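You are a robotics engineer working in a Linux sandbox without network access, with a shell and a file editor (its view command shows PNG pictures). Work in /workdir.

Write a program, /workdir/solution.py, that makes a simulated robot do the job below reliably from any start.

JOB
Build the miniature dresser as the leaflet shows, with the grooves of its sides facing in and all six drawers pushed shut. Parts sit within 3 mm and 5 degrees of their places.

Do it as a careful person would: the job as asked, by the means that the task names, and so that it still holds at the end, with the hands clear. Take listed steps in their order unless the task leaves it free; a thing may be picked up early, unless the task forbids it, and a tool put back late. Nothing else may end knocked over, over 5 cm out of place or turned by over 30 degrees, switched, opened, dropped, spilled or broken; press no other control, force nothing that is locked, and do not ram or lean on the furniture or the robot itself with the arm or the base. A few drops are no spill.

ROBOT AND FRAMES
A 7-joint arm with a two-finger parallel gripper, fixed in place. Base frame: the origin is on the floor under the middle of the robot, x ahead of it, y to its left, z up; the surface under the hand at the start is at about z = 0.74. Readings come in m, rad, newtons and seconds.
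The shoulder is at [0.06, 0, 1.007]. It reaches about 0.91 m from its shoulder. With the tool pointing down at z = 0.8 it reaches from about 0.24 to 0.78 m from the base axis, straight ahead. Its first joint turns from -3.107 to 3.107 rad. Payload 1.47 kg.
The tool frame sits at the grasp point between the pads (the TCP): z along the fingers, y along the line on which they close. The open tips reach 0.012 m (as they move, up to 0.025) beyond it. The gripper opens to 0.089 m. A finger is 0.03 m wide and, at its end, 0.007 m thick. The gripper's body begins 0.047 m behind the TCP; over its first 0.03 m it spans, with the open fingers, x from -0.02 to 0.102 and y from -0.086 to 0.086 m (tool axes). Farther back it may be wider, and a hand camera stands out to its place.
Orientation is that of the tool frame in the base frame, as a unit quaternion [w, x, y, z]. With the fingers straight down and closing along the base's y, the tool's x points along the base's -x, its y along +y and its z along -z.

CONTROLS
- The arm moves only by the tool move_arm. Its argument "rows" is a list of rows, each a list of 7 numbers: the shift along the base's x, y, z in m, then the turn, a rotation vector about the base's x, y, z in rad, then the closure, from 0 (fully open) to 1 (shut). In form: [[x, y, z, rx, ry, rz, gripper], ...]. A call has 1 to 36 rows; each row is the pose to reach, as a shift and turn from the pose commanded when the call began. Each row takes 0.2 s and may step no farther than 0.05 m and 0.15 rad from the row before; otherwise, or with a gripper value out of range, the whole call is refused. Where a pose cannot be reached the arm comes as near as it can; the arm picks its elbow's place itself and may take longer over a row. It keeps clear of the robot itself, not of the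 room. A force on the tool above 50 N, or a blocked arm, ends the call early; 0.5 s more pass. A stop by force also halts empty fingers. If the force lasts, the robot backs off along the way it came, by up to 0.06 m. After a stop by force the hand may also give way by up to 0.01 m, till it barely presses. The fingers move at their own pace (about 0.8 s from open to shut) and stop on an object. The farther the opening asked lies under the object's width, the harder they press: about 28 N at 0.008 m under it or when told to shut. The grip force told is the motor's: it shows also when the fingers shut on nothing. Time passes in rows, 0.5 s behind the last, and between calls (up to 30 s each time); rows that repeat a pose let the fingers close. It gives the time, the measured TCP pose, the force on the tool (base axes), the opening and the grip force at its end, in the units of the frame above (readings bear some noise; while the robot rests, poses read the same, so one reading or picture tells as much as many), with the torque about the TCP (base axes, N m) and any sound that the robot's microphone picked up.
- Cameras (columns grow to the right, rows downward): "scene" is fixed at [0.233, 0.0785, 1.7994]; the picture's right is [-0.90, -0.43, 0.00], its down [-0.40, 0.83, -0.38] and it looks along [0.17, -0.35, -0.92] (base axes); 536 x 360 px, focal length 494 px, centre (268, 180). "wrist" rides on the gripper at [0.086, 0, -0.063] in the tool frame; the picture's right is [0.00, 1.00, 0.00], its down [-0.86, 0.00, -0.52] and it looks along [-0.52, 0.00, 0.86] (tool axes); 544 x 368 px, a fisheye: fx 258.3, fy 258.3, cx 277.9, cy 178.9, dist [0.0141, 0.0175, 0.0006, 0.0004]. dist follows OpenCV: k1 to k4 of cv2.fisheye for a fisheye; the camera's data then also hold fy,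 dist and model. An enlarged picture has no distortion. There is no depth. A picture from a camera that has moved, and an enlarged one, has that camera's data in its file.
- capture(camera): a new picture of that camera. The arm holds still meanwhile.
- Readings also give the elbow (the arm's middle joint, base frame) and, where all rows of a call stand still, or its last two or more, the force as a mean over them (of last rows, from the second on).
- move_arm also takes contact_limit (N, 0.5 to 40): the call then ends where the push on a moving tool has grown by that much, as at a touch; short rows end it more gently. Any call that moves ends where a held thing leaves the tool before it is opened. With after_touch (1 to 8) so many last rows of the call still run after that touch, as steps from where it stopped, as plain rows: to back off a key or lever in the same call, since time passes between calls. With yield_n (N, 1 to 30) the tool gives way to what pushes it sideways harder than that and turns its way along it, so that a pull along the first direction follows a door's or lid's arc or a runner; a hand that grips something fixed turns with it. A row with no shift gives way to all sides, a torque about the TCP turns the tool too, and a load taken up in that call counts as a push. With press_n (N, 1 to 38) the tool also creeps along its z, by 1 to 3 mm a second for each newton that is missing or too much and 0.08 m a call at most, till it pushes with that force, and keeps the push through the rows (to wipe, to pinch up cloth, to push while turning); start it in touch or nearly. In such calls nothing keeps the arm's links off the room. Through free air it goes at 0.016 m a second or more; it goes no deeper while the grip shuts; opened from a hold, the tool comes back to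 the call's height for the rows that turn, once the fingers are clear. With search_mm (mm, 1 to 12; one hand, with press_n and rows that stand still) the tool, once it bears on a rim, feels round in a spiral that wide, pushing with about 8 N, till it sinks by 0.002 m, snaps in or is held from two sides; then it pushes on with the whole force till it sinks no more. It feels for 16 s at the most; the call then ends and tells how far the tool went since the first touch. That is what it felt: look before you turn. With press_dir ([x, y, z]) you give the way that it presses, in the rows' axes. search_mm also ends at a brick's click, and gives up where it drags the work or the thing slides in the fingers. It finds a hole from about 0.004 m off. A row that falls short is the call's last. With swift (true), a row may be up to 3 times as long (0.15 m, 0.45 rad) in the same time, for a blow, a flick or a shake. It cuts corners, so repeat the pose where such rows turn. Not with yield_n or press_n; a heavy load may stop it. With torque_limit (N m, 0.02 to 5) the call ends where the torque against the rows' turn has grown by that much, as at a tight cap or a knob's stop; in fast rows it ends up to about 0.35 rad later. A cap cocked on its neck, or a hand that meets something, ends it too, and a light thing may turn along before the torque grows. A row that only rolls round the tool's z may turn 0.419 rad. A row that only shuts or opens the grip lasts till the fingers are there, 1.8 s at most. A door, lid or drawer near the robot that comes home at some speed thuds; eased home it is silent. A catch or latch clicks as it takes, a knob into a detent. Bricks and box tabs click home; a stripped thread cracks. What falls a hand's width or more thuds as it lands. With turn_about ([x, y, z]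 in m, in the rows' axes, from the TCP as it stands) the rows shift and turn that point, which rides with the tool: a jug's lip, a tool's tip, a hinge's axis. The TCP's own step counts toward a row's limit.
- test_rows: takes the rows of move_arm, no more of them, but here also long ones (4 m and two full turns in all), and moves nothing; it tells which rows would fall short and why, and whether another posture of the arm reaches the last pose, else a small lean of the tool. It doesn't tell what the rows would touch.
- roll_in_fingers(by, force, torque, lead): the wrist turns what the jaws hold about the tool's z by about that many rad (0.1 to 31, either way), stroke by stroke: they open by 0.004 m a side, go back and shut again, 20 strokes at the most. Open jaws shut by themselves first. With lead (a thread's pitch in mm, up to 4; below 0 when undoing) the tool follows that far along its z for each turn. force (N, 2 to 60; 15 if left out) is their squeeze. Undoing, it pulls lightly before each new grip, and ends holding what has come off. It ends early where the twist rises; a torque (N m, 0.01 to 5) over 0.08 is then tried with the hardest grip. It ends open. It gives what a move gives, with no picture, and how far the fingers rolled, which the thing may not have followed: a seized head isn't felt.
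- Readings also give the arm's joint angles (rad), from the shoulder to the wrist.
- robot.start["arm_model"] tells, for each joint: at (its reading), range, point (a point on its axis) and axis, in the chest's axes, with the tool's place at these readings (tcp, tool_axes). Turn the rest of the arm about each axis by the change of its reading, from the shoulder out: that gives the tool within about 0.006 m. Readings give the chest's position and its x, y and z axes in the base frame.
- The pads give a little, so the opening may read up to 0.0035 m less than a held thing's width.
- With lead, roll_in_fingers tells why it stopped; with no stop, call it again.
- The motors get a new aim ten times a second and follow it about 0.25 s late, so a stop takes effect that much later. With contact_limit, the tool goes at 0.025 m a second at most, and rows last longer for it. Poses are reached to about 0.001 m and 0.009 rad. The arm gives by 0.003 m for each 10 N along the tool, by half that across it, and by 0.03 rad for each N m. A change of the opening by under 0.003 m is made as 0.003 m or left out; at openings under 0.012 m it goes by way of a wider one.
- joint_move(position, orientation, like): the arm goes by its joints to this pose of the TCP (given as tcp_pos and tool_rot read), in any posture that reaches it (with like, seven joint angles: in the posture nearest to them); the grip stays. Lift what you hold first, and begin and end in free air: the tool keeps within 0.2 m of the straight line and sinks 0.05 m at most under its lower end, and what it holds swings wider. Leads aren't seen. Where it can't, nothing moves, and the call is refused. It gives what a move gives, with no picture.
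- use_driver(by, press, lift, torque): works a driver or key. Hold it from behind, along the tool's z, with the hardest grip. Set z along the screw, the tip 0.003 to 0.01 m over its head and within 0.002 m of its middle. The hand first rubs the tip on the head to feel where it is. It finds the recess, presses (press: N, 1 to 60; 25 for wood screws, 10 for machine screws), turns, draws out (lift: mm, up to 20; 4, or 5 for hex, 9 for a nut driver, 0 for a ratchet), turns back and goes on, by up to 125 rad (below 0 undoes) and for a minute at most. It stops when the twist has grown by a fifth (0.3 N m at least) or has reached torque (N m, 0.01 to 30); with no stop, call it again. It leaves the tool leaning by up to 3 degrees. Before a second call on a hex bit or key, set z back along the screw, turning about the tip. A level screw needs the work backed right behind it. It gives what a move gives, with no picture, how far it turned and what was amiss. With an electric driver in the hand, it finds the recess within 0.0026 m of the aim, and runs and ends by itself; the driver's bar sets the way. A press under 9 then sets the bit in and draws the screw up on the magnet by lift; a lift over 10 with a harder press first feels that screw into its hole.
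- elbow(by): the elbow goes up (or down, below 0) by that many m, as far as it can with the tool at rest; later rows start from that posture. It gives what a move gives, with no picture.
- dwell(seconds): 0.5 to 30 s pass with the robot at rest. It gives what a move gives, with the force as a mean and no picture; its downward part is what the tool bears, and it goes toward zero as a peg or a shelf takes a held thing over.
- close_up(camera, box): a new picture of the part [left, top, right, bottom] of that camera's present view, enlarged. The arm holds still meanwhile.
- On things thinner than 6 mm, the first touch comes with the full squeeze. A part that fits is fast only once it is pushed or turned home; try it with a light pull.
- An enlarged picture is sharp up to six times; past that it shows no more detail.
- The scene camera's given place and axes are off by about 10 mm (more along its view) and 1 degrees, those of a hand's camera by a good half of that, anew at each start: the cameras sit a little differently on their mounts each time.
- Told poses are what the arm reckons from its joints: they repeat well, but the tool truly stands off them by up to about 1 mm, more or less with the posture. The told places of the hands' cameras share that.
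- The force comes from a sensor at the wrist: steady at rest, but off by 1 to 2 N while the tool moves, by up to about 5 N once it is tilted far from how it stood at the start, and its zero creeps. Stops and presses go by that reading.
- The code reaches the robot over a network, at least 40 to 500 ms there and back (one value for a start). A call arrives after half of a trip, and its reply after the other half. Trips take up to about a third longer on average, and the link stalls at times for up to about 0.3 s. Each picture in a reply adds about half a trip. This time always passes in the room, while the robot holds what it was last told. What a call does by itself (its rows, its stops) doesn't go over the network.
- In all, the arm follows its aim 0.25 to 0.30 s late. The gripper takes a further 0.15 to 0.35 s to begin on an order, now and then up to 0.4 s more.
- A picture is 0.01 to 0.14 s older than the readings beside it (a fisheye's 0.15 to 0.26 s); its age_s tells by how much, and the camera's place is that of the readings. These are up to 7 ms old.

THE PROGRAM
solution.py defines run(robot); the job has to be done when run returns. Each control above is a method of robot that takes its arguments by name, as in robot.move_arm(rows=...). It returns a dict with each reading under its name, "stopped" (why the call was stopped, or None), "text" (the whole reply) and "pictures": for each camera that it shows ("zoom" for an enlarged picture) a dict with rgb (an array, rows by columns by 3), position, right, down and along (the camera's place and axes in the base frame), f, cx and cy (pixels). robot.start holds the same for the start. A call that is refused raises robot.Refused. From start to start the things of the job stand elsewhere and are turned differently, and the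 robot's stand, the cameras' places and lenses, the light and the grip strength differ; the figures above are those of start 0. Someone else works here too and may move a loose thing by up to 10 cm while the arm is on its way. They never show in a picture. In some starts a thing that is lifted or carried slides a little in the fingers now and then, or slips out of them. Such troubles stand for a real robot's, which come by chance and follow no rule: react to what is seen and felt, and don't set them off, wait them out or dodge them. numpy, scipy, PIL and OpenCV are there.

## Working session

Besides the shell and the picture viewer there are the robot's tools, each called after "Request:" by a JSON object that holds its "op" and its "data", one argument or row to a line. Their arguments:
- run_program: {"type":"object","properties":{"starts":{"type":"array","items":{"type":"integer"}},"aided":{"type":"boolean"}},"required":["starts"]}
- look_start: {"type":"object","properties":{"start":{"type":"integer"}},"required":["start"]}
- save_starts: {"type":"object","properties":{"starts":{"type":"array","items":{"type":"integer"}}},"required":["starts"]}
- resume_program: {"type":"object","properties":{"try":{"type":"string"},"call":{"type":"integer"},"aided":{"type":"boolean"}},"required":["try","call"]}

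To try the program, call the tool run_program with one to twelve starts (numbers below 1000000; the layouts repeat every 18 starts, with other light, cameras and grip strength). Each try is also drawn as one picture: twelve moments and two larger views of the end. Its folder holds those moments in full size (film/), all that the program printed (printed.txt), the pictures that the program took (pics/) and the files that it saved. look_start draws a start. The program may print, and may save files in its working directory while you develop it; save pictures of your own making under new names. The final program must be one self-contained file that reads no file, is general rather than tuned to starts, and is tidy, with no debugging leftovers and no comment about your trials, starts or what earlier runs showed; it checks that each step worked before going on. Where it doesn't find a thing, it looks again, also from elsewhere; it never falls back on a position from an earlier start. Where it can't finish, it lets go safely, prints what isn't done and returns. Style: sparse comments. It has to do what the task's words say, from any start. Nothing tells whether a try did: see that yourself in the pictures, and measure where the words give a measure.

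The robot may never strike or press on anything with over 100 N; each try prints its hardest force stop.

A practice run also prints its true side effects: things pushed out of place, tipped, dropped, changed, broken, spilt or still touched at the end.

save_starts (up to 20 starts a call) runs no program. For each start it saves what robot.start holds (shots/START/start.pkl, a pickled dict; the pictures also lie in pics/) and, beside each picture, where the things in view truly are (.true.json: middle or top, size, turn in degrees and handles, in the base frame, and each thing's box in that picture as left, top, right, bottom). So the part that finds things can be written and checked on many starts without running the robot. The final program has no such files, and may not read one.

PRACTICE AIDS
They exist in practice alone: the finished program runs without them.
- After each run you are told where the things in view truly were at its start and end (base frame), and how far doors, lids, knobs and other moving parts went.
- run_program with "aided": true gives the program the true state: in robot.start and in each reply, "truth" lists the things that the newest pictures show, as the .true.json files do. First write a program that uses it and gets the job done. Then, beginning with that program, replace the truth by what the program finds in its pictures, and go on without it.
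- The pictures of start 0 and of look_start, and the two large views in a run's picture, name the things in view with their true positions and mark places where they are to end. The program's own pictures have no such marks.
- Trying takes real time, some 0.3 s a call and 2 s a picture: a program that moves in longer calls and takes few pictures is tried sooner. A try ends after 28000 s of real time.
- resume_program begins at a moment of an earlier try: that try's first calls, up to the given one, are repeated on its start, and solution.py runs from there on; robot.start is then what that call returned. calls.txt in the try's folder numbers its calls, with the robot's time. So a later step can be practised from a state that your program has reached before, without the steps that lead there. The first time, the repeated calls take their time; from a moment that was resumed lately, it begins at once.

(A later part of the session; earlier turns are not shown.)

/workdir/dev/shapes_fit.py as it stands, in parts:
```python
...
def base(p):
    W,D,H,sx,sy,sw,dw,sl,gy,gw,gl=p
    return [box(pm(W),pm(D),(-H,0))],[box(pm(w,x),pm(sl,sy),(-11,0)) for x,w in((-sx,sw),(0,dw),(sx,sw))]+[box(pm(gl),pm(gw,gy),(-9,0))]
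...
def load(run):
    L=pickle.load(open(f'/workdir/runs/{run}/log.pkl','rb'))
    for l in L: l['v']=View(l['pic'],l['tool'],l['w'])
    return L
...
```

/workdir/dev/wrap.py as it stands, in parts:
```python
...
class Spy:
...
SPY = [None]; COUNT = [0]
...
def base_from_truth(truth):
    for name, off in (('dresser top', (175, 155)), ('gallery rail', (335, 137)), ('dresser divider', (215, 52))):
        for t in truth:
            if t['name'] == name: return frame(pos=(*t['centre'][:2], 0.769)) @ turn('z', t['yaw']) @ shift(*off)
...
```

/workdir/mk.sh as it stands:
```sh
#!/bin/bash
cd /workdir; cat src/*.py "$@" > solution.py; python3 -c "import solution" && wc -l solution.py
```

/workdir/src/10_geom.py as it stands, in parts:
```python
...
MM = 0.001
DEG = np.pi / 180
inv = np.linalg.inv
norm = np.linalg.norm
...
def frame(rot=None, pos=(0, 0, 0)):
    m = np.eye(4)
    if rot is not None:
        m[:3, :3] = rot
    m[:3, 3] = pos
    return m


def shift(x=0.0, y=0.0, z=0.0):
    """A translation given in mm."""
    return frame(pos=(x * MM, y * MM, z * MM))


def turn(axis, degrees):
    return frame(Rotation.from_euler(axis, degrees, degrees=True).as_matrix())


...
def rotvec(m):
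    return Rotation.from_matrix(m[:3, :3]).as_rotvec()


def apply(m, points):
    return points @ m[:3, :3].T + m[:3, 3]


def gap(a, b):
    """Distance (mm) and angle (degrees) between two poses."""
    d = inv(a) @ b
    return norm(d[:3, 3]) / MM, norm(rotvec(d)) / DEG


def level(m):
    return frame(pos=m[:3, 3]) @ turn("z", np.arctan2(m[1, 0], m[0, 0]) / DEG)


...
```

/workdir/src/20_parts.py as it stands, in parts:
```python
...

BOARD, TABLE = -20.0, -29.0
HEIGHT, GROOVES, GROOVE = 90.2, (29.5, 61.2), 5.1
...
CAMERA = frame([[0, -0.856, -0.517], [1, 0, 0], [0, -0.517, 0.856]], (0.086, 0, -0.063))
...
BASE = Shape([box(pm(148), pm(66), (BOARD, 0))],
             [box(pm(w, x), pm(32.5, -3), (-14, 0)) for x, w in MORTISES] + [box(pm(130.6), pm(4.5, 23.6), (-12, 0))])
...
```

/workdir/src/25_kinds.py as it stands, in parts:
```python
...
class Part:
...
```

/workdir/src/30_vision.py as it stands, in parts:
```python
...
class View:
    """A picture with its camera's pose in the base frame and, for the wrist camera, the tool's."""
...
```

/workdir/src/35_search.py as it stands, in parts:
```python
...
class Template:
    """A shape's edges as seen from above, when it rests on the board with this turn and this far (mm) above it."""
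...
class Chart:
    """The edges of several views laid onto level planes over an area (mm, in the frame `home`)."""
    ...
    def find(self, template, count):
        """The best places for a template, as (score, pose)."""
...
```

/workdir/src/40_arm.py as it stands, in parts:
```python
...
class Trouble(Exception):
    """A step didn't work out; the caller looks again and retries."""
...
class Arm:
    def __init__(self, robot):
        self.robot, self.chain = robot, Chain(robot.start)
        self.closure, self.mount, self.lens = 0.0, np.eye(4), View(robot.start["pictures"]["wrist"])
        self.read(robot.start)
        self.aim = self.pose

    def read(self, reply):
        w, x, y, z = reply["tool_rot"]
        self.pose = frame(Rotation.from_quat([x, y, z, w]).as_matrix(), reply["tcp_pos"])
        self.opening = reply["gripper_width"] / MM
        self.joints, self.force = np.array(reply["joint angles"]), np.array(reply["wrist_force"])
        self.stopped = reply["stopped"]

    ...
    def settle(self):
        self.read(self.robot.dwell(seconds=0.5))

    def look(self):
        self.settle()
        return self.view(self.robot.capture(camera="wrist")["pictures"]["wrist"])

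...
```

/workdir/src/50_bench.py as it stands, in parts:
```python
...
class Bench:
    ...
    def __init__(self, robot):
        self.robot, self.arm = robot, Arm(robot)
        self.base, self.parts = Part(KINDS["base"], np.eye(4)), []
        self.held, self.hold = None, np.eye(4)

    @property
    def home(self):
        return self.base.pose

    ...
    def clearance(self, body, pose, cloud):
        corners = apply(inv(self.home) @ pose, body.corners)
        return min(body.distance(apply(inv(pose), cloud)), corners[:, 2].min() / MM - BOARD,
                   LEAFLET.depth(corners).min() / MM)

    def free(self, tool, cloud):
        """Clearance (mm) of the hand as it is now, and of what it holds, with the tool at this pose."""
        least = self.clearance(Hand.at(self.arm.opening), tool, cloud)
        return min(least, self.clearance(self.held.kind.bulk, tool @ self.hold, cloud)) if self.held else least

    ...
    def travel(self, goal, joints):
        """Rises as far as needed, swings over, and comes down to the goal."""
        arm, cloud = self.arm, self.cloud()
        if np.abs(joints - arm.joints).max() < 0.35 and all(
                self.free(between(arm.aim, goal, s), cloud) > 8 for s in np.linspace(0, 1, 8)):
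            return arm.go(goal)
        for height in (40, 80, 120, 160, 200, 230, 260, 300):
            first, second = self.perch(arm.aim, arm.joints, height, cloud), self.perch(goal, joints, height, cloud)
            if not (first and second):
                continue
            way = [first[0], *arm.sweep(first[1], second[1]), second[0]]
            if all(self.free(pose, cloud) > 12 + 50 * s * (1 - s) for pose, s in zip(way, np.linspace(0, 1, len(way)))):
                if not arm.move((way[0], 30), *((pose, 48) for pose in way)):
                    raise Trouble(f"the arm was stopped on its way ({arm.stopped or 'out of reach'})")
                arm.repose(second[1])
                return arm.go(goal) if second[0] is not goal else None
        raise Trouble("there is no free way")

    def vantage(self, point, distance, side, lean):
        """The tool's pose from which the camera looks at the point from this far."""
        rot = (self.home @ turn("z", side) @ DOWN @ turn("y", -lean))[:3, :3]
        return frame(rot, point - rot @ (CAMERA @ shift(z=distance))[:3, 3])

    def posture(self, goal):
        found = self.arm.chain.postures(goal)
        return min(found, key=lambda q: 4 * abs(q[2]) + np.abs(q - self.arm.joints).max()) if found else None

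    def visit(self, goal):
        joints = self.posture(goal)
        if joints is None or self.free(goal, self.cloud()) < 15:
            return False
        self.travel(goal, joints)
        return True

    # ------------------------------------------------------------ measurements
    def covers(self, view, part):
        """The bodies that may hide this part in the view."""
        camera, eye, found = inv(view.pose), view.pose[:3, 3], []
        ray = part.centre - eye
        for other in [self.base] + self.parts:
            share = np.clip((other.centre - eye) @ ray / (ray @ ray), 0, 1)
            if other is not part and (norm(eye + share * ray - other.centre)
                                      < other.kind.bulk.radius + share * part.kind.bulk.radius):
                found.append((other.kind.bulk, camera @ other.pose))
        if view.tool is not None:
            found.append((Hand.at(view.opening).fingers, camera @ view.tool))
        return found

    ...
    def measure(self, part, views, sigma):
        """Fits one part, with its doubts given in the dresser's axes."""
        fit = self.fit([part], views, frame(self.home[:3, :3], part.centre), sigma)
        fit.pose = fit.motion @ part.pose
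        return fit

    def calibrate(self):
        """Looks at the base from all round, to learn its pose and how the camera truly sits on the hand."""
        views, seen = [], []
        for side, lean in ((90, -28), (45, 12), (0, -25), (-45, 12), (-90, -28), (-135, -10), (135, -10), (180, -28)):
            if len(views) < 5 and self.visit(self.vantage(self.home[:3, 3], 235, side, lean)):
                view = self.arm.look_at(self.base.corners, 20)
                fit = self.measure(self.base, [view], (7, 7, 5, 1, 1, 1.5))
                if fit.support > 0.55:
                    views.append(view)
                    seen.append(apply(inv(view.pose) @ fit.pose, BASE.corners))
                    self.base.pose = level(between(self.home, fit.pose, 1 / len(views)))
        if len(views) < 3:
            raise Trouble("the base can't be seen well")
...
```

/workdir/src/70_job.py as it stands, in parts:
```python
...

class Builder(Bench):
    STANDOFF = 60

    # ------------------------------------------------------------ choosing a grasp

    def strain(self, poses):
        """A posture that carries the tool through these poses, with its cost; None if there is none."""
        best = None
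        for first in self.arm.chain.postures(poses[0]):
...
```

```bash
cd /workdir; python3 - <<'E'
p='src/50_bench.py'; s=open(p).read()
s=s.replace('''        self.held, self.hold = None, np.eye(4)

''','''        self.held, self.hold = None, np.eye(4)
        self.floor = BOARD

''',1)
s=s.replace("corners[:, 2].min() / MM - BOARD,","corners[:, 2].min() / MM - self.floor,")
s=s.replace("for height in (40, 80, 120, 160, 200, 230, 260, 300):","for height in (40, 80, 120, 160, 200, 230, 260, 300, 340, 380):")
s=s.replace('''    def visit(self, goal):
        joints = self.posture(goal)
        if joints is None or self.free(goal, self.cloud()) < 15:
            return False
        self.travel(goal, joints)
        return True
''','''    def visit(self, goals):
        """Goes to the first of these poses that can be reached in free air."""
        cloud = self.cloud()
        for goal in goals:
            joints = self.posture(goal) if self.free(goal, cloud) > 15 else None
            if joints is not None and abs(joints[2]) < 0.5 and 0.8 < joints[3] < 2.8:
                try:
                    self.travel(goal, joints)
                    return True
                except Trouble:
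                    pass
        return False

    def overlook(self, point, distance):
        """Brings the camera over a point, as upright as the reach allows and with little turning."""
        goals = [(tilt, self.vantage(point, distance, side, tilt - 31))
                 for tilt in (0, 10, 20, 30, 42) for side in range(0, 360, 30)]
        goals.sort(key=lambda g: 5 * g[0] + gap(self.arm.aim, g[1])[1])
        return self.visit(goal for _, goal in goals)
''')
s=s.replace("self.visit(self.vantage(self.home[:3, 3], 235, side, lean))","self.visit([self.vantage(self.home[:3, 3], 240, side, lean)])")
open(p,'w').write(s)
p='src/40_arm.py'; s=open(p).read()
i=s.index("    def look(self)")
s=s[:i]+'''    def zoom(self, middle, half):
        half = np.minimum(np.clip(half, 46, 170), np.minimum(middle, self.lens.size - middle))
        area = np.rint(np.r_[middle - half, middle + half]).astype(int).tolist()
        return self.view(self.robot.close_up(camera="wrist", box=area)["pictures"]["zoom"])

    def look(self):
        """A wide picture of what lies before the wrist camera."""
        self.settle()
        return self.zoom(self.lens.centre, 135)

    def look_at(self, points, margin=6):
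        """An enlarged wrist picture of these points, with a margin in mm."""
        self.settle()
        seen = apply(inv(self.pose @ self.mount @ CAMERA), points)
        pixels = self.lens.pixels(seen).clip([4, 4], self.lens.size - [5, 24])
        return self.zoom((pixels.min(axis=0) + pixels.max(axis=0)) / 2,
                         np.ptp(pixels, axis=0).max() / 2 + self.lens.f * margin * MM / norm(seen, axis=1).min())


'''
open(p,'w').write(s)
p='src/20_parts.py'; s=open(p).read()
s=s.replace("BOARD, TABLE = -20.0, -29.0","WORKTOP, BOARD, TABLE = 740.0, -20.0, -29.0")
open(p,'w').write(s)
E
cat > src/60_scout.py <<'E'
class Scout(Bench):
    """Finds the base and the loose parts."""

    def find_base(self):
        arm, template = self.arm, Template(BASE, np.eye(4))
        room = shift(z=WORKTOP - TABLE)
        self.floor = min(275, (arm.pose[2, 3] - room[2, 3]) / MM - 45)
        start, joints = arm.pose, arm.joints
        views = [View(self.robot.start["pictures"]["scene"]), arm.view(self.robot.start["pictures"]["wrist"])]
        for angle in (35, -35, 70, -70, 110, -110, 0):
            guesses = [g for v in views for g in Chart([v], room, ((-300, 860), (-860, 860)), 4).find(template, 2)]
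            for score, pose in sorted(guesses, key=lambda g: -g[0])[:3]:
                self.base.pose = pose
                if score > 0.3 and self.overlook(pose[:3, 3], 420) and self.confirm_base(template):
                    self.floor = 105
                    return
            shoulder = frame(pos=arm.chain.shoulder)
            self.visit([shoulder @ turn("z", angle) @ inv(shoulder) @ start])
            views = [View(self.robot.capture(camera="scene")["pictures"]["scene"]), arm.look()]
        raise Trouble("the dresser's base wasn't found")

    def confirm_base(self, template):
        view = self.arm.look_at(self.base.corners, 50)
        pose = Chart([view], self.home, ((-160, 160), (-160, 160))).find(template, 1)[0][1]
        fits = [self.measure(Part(self.base.kind, pose @ turn("z", angle)), [view], (2, 2, 5, 0.5, 0.5, 1.5))
                for angle in (0, 180)]
        best = max(fits, key=lambda f: f.support)
        if best.support > 0.7:
            self.base.pose = level(best.pose)
        return best.support > 0.7

    def survey(self, spots):
        views = []
        for x, y in spots:
            if self.overlook(apply(self.home, np.array([x, y, BOARD]) * MM), 310):
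                views.append(self.arm.look())
        return views


E
python3 - <<'E'
p='/workdir/src/50_bench.py'; s=open(p).read()
s=s.replace("for other in [self.base] + self.parts:\n            share","for other in ([] if part.kind is self.base.kind else [self.base]) + self.parts:\n            share")
open(p,'w').write(s)
p='/workdir/src/70_job.py'; s=open(p).read()
s=s.replace("class Builder(Bench)","class Builder(Scout)")
open(p,'w').write(s)
E
cat > tmp/e.py <<'E'
def run(robot):
    spy = SPY[0] = Spy(robot); b = Builder(spy); truth=list(spy.truth)
    b.find_base(); print('base', b.home[:3,3], rotvec(b.home)/DEG, base_from_truth(truth)[:3,3])
    f = b.calibrate(); print('calib', f.d[6:9]/MM, f.d[9:12]/DEG, f.support, b.home[:3,3]*1000, rotvec(b.home)/DEG)
    xs=np.linspace(-340,400,5)
    views=b.survey([(x,5) for x in xs]+[(x,-150) for x in xs[::-1]])
    pickle.dump(dict(home=b.home,views=views and [(v.index,v.tool,v.opening,v.pose) for v in views],truth=truth),open('survey.pkl','wb'))
E
./mk.sh dev/wrap.py tmp/e.py; python3 - <<'E'
import pickle
print([pickle.load(open(f'/workdir/shots/{i}/start.pkl','rb'))['tcp_pos'][2] for i in range(18)])
E
```

```text
1198 solution.py
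[1.0886, 1.0279, 1.0213, 1.0364, 1.005, 0.9906, 1.06, 1.002, 1.0053, 1.0338, 1.0028, 1.0729, 1.0261, 1.0287, 1.0418, 1.0492, 1.1001, 1.0476]
```

Request:
{"op": "run_program", "data": {
  "starts": [18,20,21,22,26,31],
  "aided": true
}}

```text
start 18: the program ran to its end; ended at 89 s after 58 calls; force stops 0; side effects: none; picture: runs/013_start18/film.png
truly, at the start (base frame, m): dresser side middle [0.506, -0.152, 0.805], turned -135.0 degrees; dresser divider middle [0.552, -0.106, 0.805], turned -135.0 degrees; dresser side middle [0.597, -0.06, 0.805], turned 45.0 degrees; dresser back middle [0.652, -0.129, 0.8], turned -135.0 degrees; dresser top middle [0.45, -0.062, 0.762], turned -135.0 degrees; gallery rail middle [0.576, 0.039, 0.763], turned -135.0 degrees; drawer shelf middle [0.23, -0.279, 0.76], turned -135.0 degrees; drawer shelf middle [0.173, -0.336, 0.76], turned -135.0 degrees; drawer shelf middle [0.117, -0.392, 0.76], turned -135.0 degrees; drawer shelf middle [0.06, -0.449, 0.76], turned -135.0 degrees; miniature drawer middle [0.336, -0.493, 0.762], turned -139.0 degrees; miniature drawer middle [0.061, -0.344, 0.76], turned 50.0 degrees; miniature drawer middle [0.2, -0.603, 0.762], turned 15.0 degrees; miniature drawer middle [0.545, -0.204, 0.762], turned 136.0 degrees; miniature drawer middle [0.23, -0.419, 0.762], turned -150.0 degrees; miniature drawer middle [0.094, -0.533, 0.762], turned -85.0 degrees
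truly, at the end (base frame, m): dresser side middle [0.506, -0.152, 0.805], turned -135.0 degrees; dresser divider middle [0.552, -0.106, 0.805], turned -135.0 degrees; dresser side middle [0.597, -0.06, 0.805], turned 45.0 degrees; dresser back middle [0.652, -0.129, 0.8], turned -135.0 degrees; dresser top middle [0.45, -0.062, 0.762], turned -135.0 degrees; gallery rail middle [0.576, 0.039, 0.763], turned -135.0 degrees; drawer shelf middle [0.23, -0.279, 0.76], turned -135.0 degrees; drawer shelf middle [0.173, -0.336, 0.76], turned -135.0 degrees; drawer shelf middle [0.117, -0.392, 0.76], turned -135.0 degrees; drawer shelf middle [0.06, -0.449, 0.76], turned -135.0 degrees; miniature drawer middle [0.336, -0.493, 0.762], turned -139.0 degrees; miniature drawer middle [0.061, -0.344, 0.76], turned 50.0 degrees; miniature drawer middle [0.2, -0.603, 0.762], turned 15.0 degrees; miniature drawer middle [0.545, -0.204, 0.762], turned 136.0 degrees; miniature drawer middle [0.23, -0.419, 0.762], turned -150.0 degrees; miniature drawer middle [0.094, -0.533, 0.762], turned -85.0 degrees
4.0 p=[652.9 -31.2 960.2] F=[0.1 0.6 0.6] w=88.8 q=[-0.26  0.21  0.33  1.94 -0.72  0.74  1.32] 
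   planned [ 0.09  0.2  -0.05  1.95 -0.62  0.7   1.26] off 0.38
  [25] joint_move rows=0 lim=None t=46.1 p=[653.5 -30.7 960.4] F=[0.  0.7 0.5] w=88.8 q=[ 0.1   0.2  -0.05  1.95 -0.61  0.7   1.25] 
  [28] move_arm rows=7 lim=None t=50.0 p=[ 522.4 -161.1  959.8] F=[0.3 0.3 0.5] w=88.8 q=[-0.09 -0.18 -0.2   2.43 -0.64  0.48  1.01] 
   planned [-0.35 -0.18  0.06  2.43 -0.55  0.47  0.95] off 0.26
  [31] move_arm rows=7 lim=None t=53.7 p=[ 391.2 -291.5  960. ] F=[0.3 0.7 0.9] w=88.8 q=[-0.24 -0.42 -0.51  2.63 -0.58  0.39  0.51] 
   planned [-0.74 -0.38  0.02  2.66 -0.09  0.32  0.15] off 0.53
  [32] joint_move rows=0 lim=None t=55.2 p=[ 391.5 -291.6  959.8] F=[0.  0.6 0.5] w=88.8 q=[-0.73 -0.38  0.01  2.66 -0.09  0.32  0.15] 
  [35] move_arm rows=7 lim=None t=59.1 p=[ 260.7 -421.6  960.2] F=[0.6 0.7 0.6] w=88.8 q=[-0.63 -0.32 -0.54  2.55  0.12  0.37 -0.51] 
   planned [-1.08 -0.27 -0.07  2.54  0.45  0.4  -0.74] off 0.46
  [36] joint_move rows=0 lim=None t=60.6 p=[ 260.2 -422.5  959.5] F=[0.3 0.4 0.6] w=88.8 q=[-1.05 -0.27 -0.11  2.54  0.42  0.4  -0.73] 
  [39] move_arm rows=7 lim=None t=64.4 p=[ 129.2 -552.7  960.4] F=[0.3 0.5 1. ] w=88.8 q=[-1.15  0.08 -0.4   2.12  0.68  0.65 -1.24] 
   planned [-1.55  0.07  0.02  2.12  0.64  0.63 -1.21] off 0.41
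  [40] joint_move rows=0 lim=None t=65.7 p=[ 129.7 -552.7  959.7] F=[0.2 0.5 0.5] w=88.8 q=[-1.38  0.07 -0.16  2.12  0.66  0.64 -1.22] 
  [43] move_arm rows=6 lim=None t=69.5 p=[  20.7 -442.8  959.3] F=[0.1 0.3 0.5] w=88.8 q=[-1.5  -0.25 -0.32  2.44  0.58  0.74 -1.42] 
   planned [-1.78 -0.24 -0.05  2.43  0.67  0.78 -1.49] off 0.28
  [46] move_arm rows=6 lim=None t=73.0 p=[ 140.8 -330.3  959.8] F=[0.3 0.4 0.4] w=88.8 q=[-1.4  -0.56 -0.21  2.66  0.51  0.95 -1.61] 
  [49] move_arm rows=6 lim=None t=76.5 p=[ 272.  -220.7  959.7] F=[ 0.1  0.4 -0.1] w=88.8 q=[-1.36 -0.7   0.18  2.73  0.72  1.16 -1.8 ] 
  [52] move_arm rows=7 lim=None t=81.0 p=[ 412.6 -109.2  960.5] F=[ 0.1  0.3 -0.3] w=88.8 q=[-1.09 -0.48  0.46  2.54  0.84  1.13 -1.87] 
   planned [-0.52 -0.43 -0.05  2.57  0.63  0.97 -1.7 ] off 0.57
  [53] joint_move rows=0 lim=None t=83.4 p=[ 413.3 -108.3  960.1] F=[-0.2  0.3 -0.1] w=88.8 q=[-0.49 -0.43 -0.07  2.57  0.62  0.96 -1.69] 
  [56] move_arm rows=7 lim=None t=87.1 p=[544.   22.2 960.2] F=[-0.1  0.2 -0.5] w=88.8 q=[-0.28 -0.14  0.19  2.35  0.71  0.69 -1.37] 
   planned [-0.04 -0.14 -0.04  2.35  0.67  0.67 -1.34] off 0.24

start 20: the program ran to its end; ended at 91 s after 61 calls; force stops 0; side effects: none; picture: runs/013_start20/film.png
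truly, at the start (base frame, m): dresser side middle [0.415, 0.35, 0.805], turned -90.0 degrees; dresser divider middle [0.415, 0.415, 0.805], turned -90.0 degrees; dresser side middle [0.415, 0.48, 0.805], turned 90.0 degrees; dresser back middle [0.502, 0.47, 0.8], turned -90.0 degrees; dresser top middle [0.312, 0.375, 0.762], turned -90.0 degrees; gallery rail middle [0.33, 0.535, 0.763], turned -90.0 degrees; drawer shelf middle [0.31, 0.065, 0.76], turned -90.0 degrees; drawer shelf middle [0.31, -0.015, 0.76], turned -90.0 degrees; drawer shelf middle [0.31, -0.095, 0.76], turned -90.0 degrees; drawer shelf middle [0.31, -0.175, 0.76], turned -90.0 degrees; miniature drawer middle [0.518, 0.065, 0.762], turned -151.0 degrees; miniature drawer middle [0.262, 0.138, 0.762], turned 177.0 degrees; miniature drawer middle [0.576, -0.162, 0.76], turned -166.0 degrees; miniature drawer middle [0.413, -0.005, 0.762], turned -164.0 degrees; miniature drawer middle [0.432, -0.229, 0.76], turned -164.0 degrees; miniature drawer middle [0.399, -0.132, 0.762], turned 111.0 degrees
truly, at the end (base frame, m): dresser side middle [0.415, 0.35, 0.805], turned -90.0 degrees; dresser divider middle [0.415, 0.415, 0.805], turned -90.0 degrees; dresser side middle [0.415, 0.48, 0.805], turned 90.0 degrees; dresser back middle [0.502, 0.47, 0.8], turned -90.0 degrees; dresser top middle [0.312, 0.375, 0.762], turned -90.0 degrees; gallery rail middle [0.33, 0.535, 0.763], turned -90.0 degrees; drawer shelf middle [0.31, 0.065, 0.76], turned -90.0 degrees; drawer shelf middle [0.31, -0.015, 0.76], turned -90.0 degrees; drawer shelf middle [0.31, -0.095, 0.76], turned -90.0 degrees; drawer shelf middle [0.31, -0.175, 0.76], turned -90.0 degrees; miniature drawer middle [0.518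, 0.065, 0.762], turned -151.0 degrees; miniature drawer middle [0.262, 0.138, 0.762], turned 177.0 degrees; miniature drawer middle [0.576, -0.162, 0.76], turned -166.0 degrees; miniature drawer middle [0.413, -0.005, 0.762], turned -164.0 degrees; miniature drawer middle [0.432, -0.229, 0.76], turned -164.0 degrees; miniature drawer middle [0.399, -0.132, 0.762], turned 111.0 degrees
  -0.49  1.47  1.74] off 0.33
  [28] joint_move rows=0 lim=None t=51.2 p=[438.5 560.9 960.2] F=[ 0.3 -0.5 -0.2] w=88.9 q=[ 1.2   0.85 -0.07  0.9  -0.49  1.47  1.74] 
  [31] move_arm rows=7 lim=None t=54.5 p=[438.7 375.6 959.8] F=[ 0.6 -0.4  0.2] w=88.9 q=[ 1.08  0.19 -0.11  1.91 -0.59  1.09  1.81] 
   planned [ 1.01  0.19 -0.03  1.9  -0.61  1.1   1.81] off 0.08
  [34] move_arm rows=7 lim=None t=57.8 p=[437.5 190.8 960.3] F=[ 0.4 -0.6  0.1] w=88.9 q=[ 0.9  -0.28 -0.21  2.44 -0.73  0.92  1.67] 
   planned [ 0.63 -0.27  0.04  2.44 -0.66  0.87  1.61] off 0.27
  [37] move_arm rows=7 lim=None t=61.1 p=[436.5   6.7 959.6] F=[ 0.2 -0.7  0.1] w=88.9 q=[ 0.69 -0.66 -0.5   2.71 -0.96  0.83  1.35] 
   planned [ 0.06 -0.59  0.07  2.76 -0.51  0.6   1.03] off 0.63
  [38] joint_move rows=0 lim=None t=62.6 p=[436.9   6.2 959.6] F=[ 0.4 -0.4  0. ] w=88.9 q=[ 0.05 -0.59  0.08  2.76 -0.5   0.59  1.02] 
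  [41] move_arm rows=7 lim=None t=66.0 p=[ 435.5 -179.1  959.3] F=[ 0.7 -0.3 -0.1] w=88.9 q=[-0.1  -0.51 -0.38  2.72 -0.55  0.4   0.5 ] 
   planned [-0.46 -0.48  0.02  2.74 -0.1   0.34  0.18] off 0.44
  [42] joint_move rows=0 lim=None t=67.4 p=[ 436.2 -178.7  959.3] F=[ 0.3 -0.7  0.1] w=88.9 q=[-0.46 -0.48  0.02  2.74 -0.11  0.34  0.18] 
  [45] move_arm rows=11 lim=None t=71.8 p=[ 315.7 -157.7  959.6] F=[ 0.2 -0.2  0.1] w=88.9 q=[-0.38 -0.75  0.16  2.79 -0.49  1.01  1.56] 
   planned [-0.26 -0.73  0.05  2.77 -0.58  1.05  1.64] off 0.13
  [48] move_arm rows=7 lim=None t=75.0 p=[315.8  27.4 959.4] F=[ 0.6 -0.2  0.1] w=88.9 q=[-0.13 -0.69  0.57  2.63 -0.17  1.29  1.94] 
   planned [ 0.48 -0.56  0.03  2.61 -0.45  1.4   2.23] off 0.62
  [49] joint_move rows=0 lim=None t=76.4 p=[316.6  27.1 960.3] F=[ 0.1 -0.2  0.2] w=88.9 q=[ 0.47 -0.57  0.05  2.61 -0.45  1.4   2.22] 
  [52] move_arm rows=7 lim=None t=80.4 p=[317.8 211.2 960. ] F=[ 0.4 -0.6  0. ] w=88.9 q=[ 0.57 -0.12  0.33  2.19 -0.29  1.5   2.55] 
   planned [ 0.91 -0.11  0.    2.19 -0.32  1.51  2.58] off 0.34
  [53] joint_move rows=0 lim=None t=82.3 p=[317.3 212.2 960.2] F=[0.6 0.  0.4] w=88.9 q=[ 0.8  -0.11  0.11  2.19 -0.31  1.51  2.57] 
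  [56] move_arm rows=7 lim=None t=85.5 p=[319.  397.3 960.9] F=[ 0.2 -0.4  0. ] w=88.9 q=[ 1.03  0.43  0.11  1.49 -0.26  1.73  2.74] 
   planned [ 1.12  0.43 -0.    1.49 -0.23  1.71  2.72] off 0.12
  [59] move_arm rows=10 lim=None t=90.0 p=[284.8 561.6 960.6] F=[ 0.3 -0.4 -0.3] w=88.9 q=[ 1.22  0.63  0.25  1.24 -0.64  1.54  2.08] 
   planned [ 1.41  0.62 -0.03  1.26 -0.49  1.48  2.01] off 0.29

start 21: the program ran to its end; ended at 91 s after 61 calls; force stops 0; side effects: none; picture: runs/013_start21/film.png
truly, at the start (base frame, m): dresser side middle [0.117, 0.612, 0.805], turned -45.0 degrees; dresser divider middle [0.071, 0.658, 0.805], turned -45.0 degrees; dresser side middle [0.025, 0.704, 0.805], turned 135.0 degrees; dresser back middle [0.094, 0.758, 0.8], turned -45.0 degrees; dresser top middle [0.026, 0.556, 0.762], turned -45.0 degrees; gallery rail middle [-0.074, 0.682, 0.763], turned -45.0 degrees; drawer shelf middle [0.244, 0.336, 0.76], turned -45.0 degrees; drawer shelf middle [0.301, 0.279, 0.76], turned -45.0 degrees; drawer shelf middle [0.357, 0.223, 0.76], turned -45.0 degrees; drawer shelf middle [0.414, 0.166, 0.76], turned -45.0 degrees; miniature drawer middle [0.378, 0.476, 0.762], turned 28.0 degrees; miniature drawer middle [0.142, 0.395, 0.762], turned -156.0 degrees; miniature drawer middle [0.459, 0.387, 0.762], turned 20.0 degrees; miniature drawer middle [0.216, 0.256, 0.76], turned 33.0 degrees; miniature drawer middle [0.397, 0.326, 0.762], turned -45.0 degrees; miniature drawer middle [0.546, 0.238, 0.762], turned -20.0 degrees
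truly, at the end (base frame, m): dresser side middle [0.117, 0.612, 0.805], turned -45.0 degrees; dresser divider middle [0.071, 0.658, 0.805], turned -45.0 degrees; dresser side middle [0.025, 0.704, 0.805], turned 135.0 degrees; dresser back middle [0.094, 0.758, 0.8], turned -45.0 degrees; dresser top middle [0.026, 0.556, 0.762], turned -45.0 degrees; gallery rail middle [-0.074, 0.682, 0.763], turned -45.0 degrees; drawer shelf middle [0.244, 0.336, 0.76], turned -45.0 degrees; drawer shelf middle [0.301, 0.279, 0.76], turned -45.0 degrees; drawer shelf middle [0.357, 0.223, 0.76], turned -45.0 degrees; drawer shelf middle [0.414, 0.166, 0.76], turned -45.0 degrees; miniature drawer middle [0.378, 0.476, 0.762], turned 28.0 degrees; miniature drawer middle [0.142, 0.395, 0.762], turned -156.0 degrees; miniature drawer middle [0.459, 0.387, 0.762], turned 20.0 degrees; miniature drawer middle [0.216, 0.256, 0.76], turned 33.0 degrees; miniature drawer middle [0.397, 0.326, 0.762], turned -45.0 degrees; miniature drawer middle [0.546, 0.238, 0.762], turned -20.0 degrees
lanned [ 1.82  0.89 -0.08  0.89 -0.43  1.09  1.13] off 0.21
  [30] move_arm rows=7 lim=None t=53.4 p=[124.  626.8 960.4] F=[ 0.6 -0.1  0.8] w=88.8 q=[ 1.46  0.3   0.11  1.82 -0.64  0.71  1.19] 
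   planned [ 1.62  0.3  -0.07  1.83 -0.56  0.69  1.15] off 0.18
  [33] move_arm rows=7 lim=None t=56.9 p=[255.4 496.9 960.3] F=[0.8 0.3 0.7] w=88.8 q=[ 1.22 -0.04  0.01  2.29 -0.54  0.45  0.88] 
   planned [ 1.21 -0.04  0.02  2.29 -0.53  0.45  0.87] off 0.01
  [36] move_arm rows=7 lim=None t=60.5 p=[386.7 366.4 959.7] F=[0.6 0.4 0.9] w=88.8 q=[ 1.17 -0.21 -0.34  2.5  -0.27  0.31  0.26] 
   planned [ 0.83 -0.2   0.01  2.5  -0.08  0.3   0.12] off 0.35
  [37] joint_move rows=0 lim=None t=61.8 p=[386.8 366.5 959.9] F=[1.1 0.1 0.6] w=88.8 q=[ 0.84 -0.2   0.    2.5  -0.08  0.3   0.12] 
  [40] move_arm rows=7 lim=None t=65.3 p=[518.3 236.6 959.8] F=[0.8 0.1 1.2] w=88.8 q=[ 0.85 -0.12 -0.39  2.38  0.37  0.38 -0.65] 
   planned [ 0.5  -0.11 -0.04  2.38  0.45  0.39 -0.71] off 0.35
  [41] joint_move rows=0 lim=None t=67.5 p=[518.5 236.7 960. ] F=[0.8 0.3 0.6] w=88.8 q=[ 0.53 -0.11 -0.07  2.38  0.45  0.39 -0.71] 
  [44] move_arm rows=7 lim=None t=71.0 p=[427.3 115.7 960.5] F=[0.9 0.  0.5] w=88.8 q=[ 0.44 -0.43 -0.34  2.57  0.5   0.84 -1.51] 
   planned [ 0.12 -0.4  -0.05  2.55  0.64  0.91 -1.63] off 0.32
  [45] joint_move rows=0 lim=None t=72.2 p=[427.6 115.9 961. ] F=[0.5 0.  0.9] w=88.8 q=[ 0.14 -0.4  -0.07  2.55  0.63  0.9  -1.62] 
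  [48] move_arm rows=7 lim=None t=75.9 p=[317.  246.  960.2] F=[ 0.8 -0.4  0.8] w=88.8 q=[ 0.39 -0.48  0.09  2.6   0.68  1.02 -1.74] 
   planned [ 0.53 -0.48 -0.05  2.61  0.62  0.98 -1.69] off 0.15
  [51] move_arm rows=7 lim=None t=79.4 p=[185.8 376.1 961. ] F=[ 0.7 -0.1  0.8] w=88.8 q=[ 0.6  -0.55  0.48  2.64  0.91  0.8  -1.37] 
   planned [ 1.21 -0.5  -0.08  2.68  0.56  0.6  -1.11] off 0.6
  [52] joint_move rows=0 lim=None t=80.9 p=[185.5 376.  960. ] F=[ 0.6 -0.5  0.7] w=88.8 q=[ 1.2  -0.5  -0.07  2.68  0.57  0.6  -1.12] 
  [55] move_arm rows=7 lim=None t=84.4 p=[ 54.5 506.5 960.6] F=[ 0.5 -0.1  0.2] w=88.8 q=[ 1.28 -0.14  0.29  2.41  0.49  0.38 -0.67] 
   planned [ 1.62 -0.14 -0.05  2.42  0.38  0.36 -0.59] off 0.33
  [56] joint_move rows=0 lim=None t=85.7 p=[ 54.5 506.7 961. ] F=[ 1.  -0.2  0.5] w=88.8 q=[ 1.59 -0.14 -0.02  2.42  0.39  0.36 -0.6 ] 
  [59] move_arm rows=7 lim=None t=89.3 p=[-77.5 636.4 960.6] F=[ 0.7 -0.1  0.4] w=88.8 q=[ 1.77  0.3   0.01  1.9   0.07  0.41 -0.12] 
   planned [ 1.77  0.3   0.01  1.9   0.07  0.4  -0.11] off 0.01

start 22: the program ran to its end; ended at 93 s after 60 calls; force stops 0; side effects: none; picture: runs/013_start22/film.png
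truly, at the start (base frame, m): dresser side middle [0.415, 0.25, 0.805], turned -90.0 degrees; dresser divider middle [0.415, 0.315, 0.805], turned -90.0 degrees; dresser side middle [0.415, 0.38, 0.805], turned 90.0 degrees; dresser back middle [0.502, 0.37, 0.8], turned -90.0 degrees; dresser top middle [0.312, 0.275, 0.762], turned -90.0 degrees; gallery rail middle [0.33, 0.435, 0.763], turned -90.0 degrees; drawer shelf middle [0.31, -0.035, 0.76], turned -90.0 degrees; drawer shelf middle [0.31, -0.115, 0.76], turned -90.0 degrees; drawer shelf middle [0.31, -0.195, 0.76], turned -90.0 degrees; drawer shelf middle [0.31, -0.275, 0.76], turned -90.0 degrees; miniature drawer middle [0.413, -0.069, 0.762], turned -94.0 degrees; miniature drawer middle [0.551, -0.157, 0.762], turned 77.0 degrees; miniature drawer middle [0.551, -0.282, 0.762], turned -85.0 degrees; miniature drawer middle [0.279, 0.081, 0.762], turned -161.0 degrees; miniature drawer middle [0.231, -0.038, 0.759], turned -35.0 degrees; miniature drawer middle [0.392, -0.25, 0.762], turned 175.0 degrees
truly, at the end (base frame, m): dresser side middle [0.415, 0.25, 0.805], turned -90.0 degrees; dresser divider middle [0.415, 0.315, 0.805], turned -90.0 degrees; dresser side middle [0.415, 0.38, 0.805], turned 90.0 degrees; dresser back middle [0.502, 0.37, 0.8], turned -90.0 degrees; dresser top middle [0.312, 0.275, 0.762], turned -90.0 degrees; gallery rail middle [0.33, 0.435, 0.763], turned -90.0 degrees; drawer shelf middle [0.31, -0.035, 0.76], turned -90.0 degrees; miniature drawer middle [0.413, -0.069, 0.762], turned -94.0 degrees; miniature drawer middle [0.551, -0.157, 0.762], turned 77.0 degrees; miniature drawer middle [0.551, -0.282, 0.762], turned -85.0 degrees; miniature drawer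 middle [0.279, 0.081, 0.762], turned -161.0 degrees; miniature drawer middle [0.392, -0.25, 0.762], turned 175.0 degrees; dresser board middle [0.405, 0.1, 0.75], turned -90.0 degrees; dresser plinth middle [0.468, 0.1, 0.759], turned -90.0 degrees
 -0.67  0.97  1.74] 
   planned [ 0.83 -0.08  0.01  2.23 -0.65  0.97  1.73] off 0.12
  [31] move_arm rows=7 lim=None t=55.5 p=[437.8  89.6 960.7] F=[ 0.   0.4 -0.1] w=88.8 q=[ 0.75 -0.5  -0.31  2.62 -0.83  0.85  1.49] 
   planned [ 0.33 -0.48  0.07  2.65 -0.61  0.72  1.33] off 0.42
  [32] joint_move rows=0 lim=None t=56.9 p=[438.   89.8 961.2] F=[-0.4  0.3 -0.1] w=88.8 q=[ 0.35 -0.48  0.06  2.65 -0.62  0.73  1.34] 
  [35] move_arm rows=7 lim=None t=60.6 p=[438.6 -95.7 960.5] F=[-0.4  0.8 -0.3] w=88.8 q=[ 0.12 -0.6  -0.35  2.75 -0.72  0.54  0.85] 
   planned [-0.26 -0.58  0.06  2.79 -0.3   0.43  0.55] off 0.42
  [36] joint_move rows=0 lim=None t=62.0 p=[439.5 -95.5 960.2] F=[-0.5  0.6 -0.1] w=88.8 q=[-0.27 -0.58  0.06  2.79 -0.3   0.43  0.55] 
  [39] move_arm rows=7 lim=None t=65.8 p=[ 440.6 -280.8  960.7] F=[-0.8  0.5  0. ] w=88.8 q=[-0.2  -0.29 -0.46  2.56 -0.14  0.31 -0.05] 
   planned [-0.6  -0.26 -0.04  2.56  0.18  0.31 -0.28] off 0.43
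  [40] joint_move rows=0 lim=None t=67.1 p=[ 441.  -280.5  961.5] F=[-0.3  0.2  0.2] w=88.8 q=[-0.58 -0.27 -0.06  2.56  0.16  0.32 -0.27] 
  [43] move_arm rows=8 lim=None t=70.9 p=[ 280.7 -301.6  961.3] F=[-1.5  0.5  0.2] w=88.8 q=[-0.52 -0.58 -0.62  2.64  0.23  0.75 -1.25] 
   planned [-1.12 -0.47 -0.06  2.61  0.63  0.88 -1.56] off 0.6
  [44] joint_move rows=0 lim=None t=72.5 p=[ 281.  -301.6  960.7] F=[-1.2  0.6  0.7] w=88.8 q=[-1.13 -0.47 -0.04  2.61  0.64  0.89 -1.57] 
  [47] move_arm rows=10 lim=None t=76.7 p=[ 299.1 -151.6  960.7] F=[-2.9  0.1  0.7] w=88.8 q=[-0.87 -0.5  -0.07  2.57  0.47  1.33 -2.16] 
   planned [-0.92 -0.5  -0.03  2.56  0.49  1.35 -2.17] off 0.04
  [50] move_arm rows=7 lim=None t=80.3 p=[318.5  28.3 961.2] F=[-2.7 -0.1  0.8] w=88.8 q=[-0.58 -0.67  0.21  2.66  0.61  1.43 -2.19] 
   planned [-0.29 -0.66 -0.04  2.68  0.5   1.34 -2.07] off 0.28
  [53] move_arm rows=7 lim=None t=83.8 p=[316.7 213.6 960.8] F=[-2.6  0.   0.7] w=88.8 q=[-0.17 -0.74  0.5   2.69  0.94  1.19 -1.76] 
   planned [ 0.48 -0.66 -0.05  2.74  0.59  0.91 -1.48] off 0.65
  [54] joint_move rows=0 lim=None t=85.5 p=[317.1 212.7 960.9] F=[-3.  -0.2  0.7] w=88.8 q=[ 0.49 -0.66 -0.07  2.75  0.59  0.9  -1.48] 
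  [57] move_arm rows=7 lim=None t=89.8 p=[315.7 396.4 960.8] F=[-2.5 -0.1  0.5] w=88.8 q=[ 0.68 -0.22  0.22  2.44  0.71  0.6  -1.2 ] 
   planned [ 0.98 -0.22 -0.07  2.45  0.61  0.56 -1.13] off 0.31
  [58] joint_move rows=0 lim=None t=91.9 p=[315.6 398.2 961.5] F=[-2.7  0.   0.6] w=88.8 q=[ 0.96 -0.21 -0.04  2.44  0.62  0.56 -1.14]

start 26: the program ran to its end; ended at 102 s after 60 calls; force stops 0; side effects: none; picture: runs/013_start26/film.png
truly, at the start (base frame, m): dresser side middle [0.293, 0.576, 0.805], turned -45.0 degrees; dresser divider middle [0.247, 0.622, 0.805], turned -45.0 degrees; dresser side middle [0.202, 0.668, 0.805], turned 135.0 degrees; dresser back middle [0.27, 0.723, 0.8], turned -45.0 degrees; dresser top middle [0.203, 0.521, 0.762], turned -45.0 degrees; gallery rail middle [0.103, 0.647, 0.763], turned -45.0 degrees; drawer shelf middle [0.421, 0.301, 0.76], turned -45.0 degrees; drawer shelf middle [0.477, 0.244, 0.76], turned -45.0 degrees; drawer shelf middle [0.534, 0.187, 0.76], turned -45.0 degrees; drawer shelf middle [0.59, 0.131, 0.76], turned -45.0 degrees; miniature drawer middle [0.391, 0.646, 0.762], turned 139.0 degrees; miniature drawer middle [0.663, 0.374, 0.762], turned -39.0 degrees; miniature drawer middle [0.776, 0.251, 0.762], turned 43.0 degrees; miniature drawer middle [0.476, 0.374, 0.762], turned 154.0 degrees; miniature drawer middle [0.599, 0.291, 0.762], turned 51.0 degrees; miniature drawer middle [0.662, 0.221, 0.762], turned -9.0 degrees
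truly, at the end (base frame, m): dresser side middle [0.293, 0.576, 0.805], turned -45.0 degrees; dresser divider middle [0.247, 0.622, 0.805], turned -45.0 degrees; dresser side middle [0.202, 0.668, 0.805], turned 135.0 degrees; dresser back middle [0.27, 0.723, 0.8], turned -45.0 degrees; dresser top middle [0.203, 0.521, 0.762], turned -45.0 degrees; gallery rail middle [0.103, 0.647, 0.763], turned -45.0 degrees; drawer shelf middle [0.421, 0.301, 0.76], turned -45.0 degrees; drawer shelf middle [0.477, 0.244, 0.76], turned -45.0 degrees; drawer shelf middle [0.534, 0.187, 0.76], turned -45.0 degrees; drawer shelf middle [0.59, 0.131, 0.76], turned -45.0 degrees; miniature drawer middle [0.391, 0.646, 0.762], turned 139.0 degrees; miniature drawer middle [0.663, 0.374, 0.762], turned -39.0 degrees; miniature drawer middle [0.776, 0.251, 0.762], turned 43.0 degrees; miniature drawer middle [0.476, 0.374, 0.762], turned 154.0 degrees; miniature drawer middle [0.599, 0.291, 0.762], turned 51.0 degrees; miniature drawer middle [0.662, 0.221, 0.762], turned -9.0 degrees
0s
calib [ 2.94 -4.4  -5.43] [0.26 0.55 0.1 ] 0.8252359692782674 [437.37 507.43 768.27] [ -0.02   0.02 -44.92]
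  [28] move_arm rows=11 lim=None t=55.4 p=[172.9 722.1 960.1] F=[-0.4  0.2 -0.1] w=88.8 q=[ 1.44  0.64  0.09  1.32 -0.55  0.83  1.01] 
   planned [ 1.56  0.64 -0.08  1.33 -0.42  0.8   0.95] off 0.17
  [31] move_arm rows=7 lim=None t=59.6 p=[302.7 591.3 959.7] F=[-0.8  0.6  0.2] w=88.8 q=[ 1.15  0.29  0.08  1.89 -0.48  0.52  0.79] 
   planned [ 1.28  0.29 -0.06  1.89 -0.42  0.51  0.76] off 0.14
  [34] move_arm rows=7 lim=None t=64.5 p=[432.6 461.7 960.5] F=[-0.7  0.   0. ] w=88.8 q=[ 0.82  0.12  0.08  2.14 -0.19  0.35  0.26] 
   planned [ 0.91  0.12 -0.01  2.13 -0.16  0.35  0.24] off 0.09
  [37] move_arm rows=7 lim=None t=68.8 p=[564.7 330.9 960.1] F=[-0.5 -0.2  0. ] w=88.8 q=[ 0.48  0.16  0.09  2.08  0.27  0.38 -0.44] 
   planned [ 0.54  0.16  0.03  2.08  0.29  0.39 -0.46] off 0.06
  [40] move_arm rows=7 lim=None t=73.3 p=[694.7 200.2 959.9] F=[-0.6  0.1 -0.2] w=88.8 q=[ 0.24  0.38  0.01  1.74  0.48  0.6  -0.87] 
   planned [ 0.18  0.38  0.08  1.74  0.44  0.59 -0.85] off 0.07
  [43] move_arm rows=6 lim=None t=78.3 p=[586.3  89.9 960.5] F=[-0.8  0.   0. ] w=88.8 q=[ 0.1  -0.01 -0.01  2.22  0.64  0.59 -1.18] 
   planned [ 0.1  -0.01 -0.01  2.22  0.64  0.59 -1.18] off 0.0
  [46] move_arm rows=7 lim=None t=82.6 p=[454.9 221.4 960.7] F=[-1.3  0.3  0.1] w=88.8 q=[ 0.26 -0.33  0.24  2.58  0.56  0.42 -0.74] 
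   planned [ 0.56 -0.33 -0.07  2.6   0.36  0.37 -0.61] off 0.31
  [47] joint_move rows=0 lim=None t=84.1 p=[456.1 221.2 960.1] F=[-0.5  0.2  0. ] w=88.8 q=[ 0.52 -0.32 -0.03  2.59  0.38  0.38 -0.61] 
  [50] move_arm rows=7 lim=None t=88.2 p=[323.9 351.8 959.8] F=[-0.8  0.1  0.3] w=88.8 q=[ 0.52 -0.42  0.46  2.66  0.23  0.34  0.01] 
   planned [ 0.89 -0.39  0.04  2.66 -0.19  0.33  0.31] off 0.42
  [51] joint_move rows=0 lim=None t=89.7 p=[324.3 351.6 960.6] F=[-0.9  0.1 -0.1] w=88.8 q=[ 0.88 -0.39  0.06  2.67 -0.17  0.33  0.29] 
  [54] move_arm rows=7 lim=None t=93.9 p=[193.8 482.1 959.8] F=[-0.7  0.  -0.3] w=88.8 q=[ 0.81 -0.16  0.55  2.38 -0.46  0.48  0.95] 
   planned [ 1.31 -0.13  0.05  2.38 -0.6   0.51  1.05] off 0.51
  [55] joint_move rows=0 lim=None t=95.6 p=[193.4 482.2 960.2] F=[-0.5  0.2  0.2] w=88.8 q=[ 1.31 -0.13  0.05  2.38 -0.6   0.5   1.05] 
  [58] move_arm rows=7 lim=None t=100.0 p=[ 61.8 613.  960.7] F=[-0.7  0.3  0.4] w=88.8 q=[ 1.48  0.28  0.22  1.84 -0.7   0.79  1.34] 
   planned [ 1.73  0.27 -0.06  1.86 -0.6   0.75  1.28] off 0.28

start 31: the program ran to its end; ended at 94 s after 59 calls; force stops 0; side effects: none; picture: runs/013_start31/film.png
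truly, at the start (base frame, m): dresser side middle [0.415, 0.2, 0.805], turned -90.0 degrees; dresser divider middle [0.415, 0.265, 0.805], turned -90.0 degrees; dresser side middle [0.415, 0.33, 0.805], turned 90.0 degrees; dresser back middle [0.502, 0.32, 0.8], turned -90.0 degrees; dresser top middle [0.312, 0.225, 0.762], turned -90.0 degrees; gallery rail middle [0.33, 0.385, 0.763], turned -90.0 degrees; drawer shelf middle [0.31, -0.085, 0.76], turned -90.0 degrees; drawer shelf middle [0.31, -0.165, 0.76], turned -90.0 degrees; drawer shelf middle [0.31, -0.245, 0.76], turned -90.0 degrees; drawer shelf middle [0.31, -0.325, 0.76], turned -90.0 degrees; miniature drawer middle [0.509, -0.095, 0.762], turned 12.0 degrees; miniature drawer middle [0.486, -0.187, 0.762], turned 83.0 degrees; miniature drawer middle [0.511, -0.354, 0.762], turned -42.0 degrees; miniature drawer middle [0.272, -0.004, 0.762], turned 178.0 degrees; miniature drawer middle [0.411, -0.2, 0.762], turned -90.0 degrees; miniature drawer middle [0.383, -0.349, 0.762], turned 75.0 degrees
truly, at the end (base frame, m): dresser side middle [0.415, 0.2, 0.805], turned -90.0 degrees; dresser divider middle [0.415, 0.265, 0.805], turned -90.0 degrees; dresser side middle [0.415, 0.33, 0.805], turned 90.0 degrees; dresser back middle [0.502, 0.32, 0.8], turned -90.0 degrees; dresser top middle [0.312, 0.225, 0.762], turned -90.0 degrees; gallery rail middle [0.33, 0.385, 0.763], turned -90.0 degrees; drawer shelf middle [0.31, -0.085, 0.76], turned -90.0 degrees; drawer shelf middle [0.31, -0.165, 0.76], turned -90.0 degrees; drawer shelf middle [0.31, -0.245, 0.76], turned -90.0 degrees; drawer shelf middle [0.31, -0.325, 0.76], turned -90.0 degrees; miniature drawer middle [0.509, -0.095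, 0.762], turned 12.0 degrees; miniature drawer middle [0.486, -0.187, 0.762], turned 83.0 degrees; miniature drawer middle [0.511, -0.354, 0.762], turned -42.0 degrees; miniature drawer middle [0.272, -0.004, 0.762], turned 178.0 degrees; miniature drawer middle [0.411, -0.2, 0.762], turned -90.0 degrees; miniature drawer middle [0.383, -0.349, 0.762], turned 75.0 degrees
 2.36 -0.68  0.93  1.69] 
   planned [ 0.72 -0.19  0.03  2.36 -0.66  0.92  1.67] off 0.15
  [30] move_arm rows=7 lim=None t=54.7 p=[436.5  41.4 961.1] F=[-0.6 -0.4  0. ] w=88.8 q=[ 0.68 -0.59 -0.38  2.68 -0.87  0.83  1.4 ] 
   planned [ 0.18 -0.56  0.07  2.72 -0.56  0.66  1.16] off 0.5
  [31] joint_move rows=0 lim=None t=56.2 p=[436.2  41.1 960.4] F=[-0.8 -0.3 -0.2] w=88.8 q=[ 0.17 -0.56  0.08  2.72 -0.55  0.65  1.16] 
  [34] move_arm rows=7 lim=None t=59.9 p=[ 436.6 -144.3  960.8] F=[-0.7 -0.5  0. ] w=88.8 q=[-0.02 -0.56 -0.36  2.74 -0.63  0.46  0.65] 
   planned [-0.39 -0.54  0.04  2.77 -0.19  0.38  0.33] off 0.44
  [35] joint_move rows=0 lim=None t=61.4 p=[ 436.5 -144.5  960.5] F=[-0.8 -0.3  0. ] w=88.8 q=[-0.39 -0.54  0.04  2.77 -0.19  0.38  0.33] 
  [38] move_arm rows=7 lim=None t=65.1 p=[ 437.  -328.8  961. ] F=[-0.7 -0.2  0. ] w=88.8 q=[-0.25 -0.19 -0.48  2.46  0.09  0.33 -0.3 ] 
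   planned [-0.68 -0.17 -0.04  2.46  0.3   0.33 -0.46] off 0.44
  [39] joint_move rows=0 lim=None t=66.5 p=[ 436.7 -328.9  960.8] F=[-1.1 -0.2  0.1] w=88.8 q=[-0.69 -0.17 -0.04  2.46  0.29  0.34 -0.45] 
  [42] move_arm rows=6 lim=None t=70.2 p=[ 281.4 -328.5  960.6] F=[-0.9 -0.3  0.1] w=88.8 q=[-0.79 -0.55 -0.28  2.74  0.27  0.48 -0.75] 
   planned [-0.98 -0.53 -0.08  2.73  0.47  0.52 -0.89] off 0.21
  [45] move_arm rows=11 lim=None t=74.7 p=[ 281.4 -184.   960.5] F=[-0.2 -0.6  0.6] w=88.8 q=[-0.51 -0.79 -0.51  2.75  0.2   1.04 -1.52] 
   planned [-1.04 -0.68 -0.05  2.72  0.56  1.18 -1.83] off 0.53
  [46] joint_move rows=0 lim=None t=76.3 p=[ 281.4 -184.3  960.8] F=[-0.3 -0.3  0.6] w=88.8 q=[-1.05 -0.68 -0.04  2.72  0.56  1.18 -1.84] 
  [49] move_arm rows=10 lim=None t=80.6 p=[317.2 -19.5 961.2] F=[1.  0.2 0.7] w=88.8 q=[-0.65 -0.58  0.13  2.61  0.53  1.45 -2.28] 
   planned [-0.46 -0.58 -0.03  2.62  0.46  1.4  -2.21] off 0.19
  [52] move_arm rows=7 lim=None t=84.3 p=[317.2 165.5 960.9] F=[0.5 0.  0.8] w=88.8 q=[-0.23 -0.77  0.38  2.73  0.85  1.25 -1.84] 
   planned [ 0.29 -0.73 -0.05  2.77  0.58  1.03 -1.61] off 0.51
  [53] joint_move rows=0 lim=None t=85.9 p=[317.2 165.6 961. ] F=[ 0.5 -0.2  0.6] w=88.8 q=[ 0.3  -0.72 -0.07  2.77  0.57  1.03 -1.6 ] 
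  [56] move_arm rows=7 lim=None t=90.4 p=[318.1 349.8 961.3] F=[0.4 0.  0.7] w=88.8 q=[ 0.53 -0.35  0.27  2.53  0.77  0.68 -1.31] 
   planned [ 0.91 -0.34 -0.08  2.55  0.61  0.6  -1.19] off 0.37
  [57] joint_move rows=0 lim=None t=92.5 p=[317.5 350.7 961.4] F=[0.4 0.1 0.8] w=88.8 q=[ 0.91 -0.34 -0.08  2.55  0.6   0.61 -1.19]
```

```bash
cd /workdir; ls -ld --time-style=full-iso runs/01[3-9]*
```

```text
drwxr-xr-x 4 agent agent 4096 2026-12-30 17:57:47.212308814 +0000 runs/013_start18
drwxr-xr-x 4 agent agent 4096 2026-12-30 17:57:49.272308913 +0000 runs/013_start20
drwxr-xr-x 4 agent agent 4096 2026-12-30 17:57:39.288308436 +0000 runs/013_start21
drwxr-xr-x 4 agent agent 4096 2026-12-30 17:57:41.548308544 +0000 runs/013_start22
drwxr-xr-x 4 agent agent 4096 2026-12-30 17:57:44.200308670 +0000 runs/013_start26
drwxr-xr-x 4 agent agent 4096 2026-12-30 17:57:40.476308492 +0000 runs/013_start31
```

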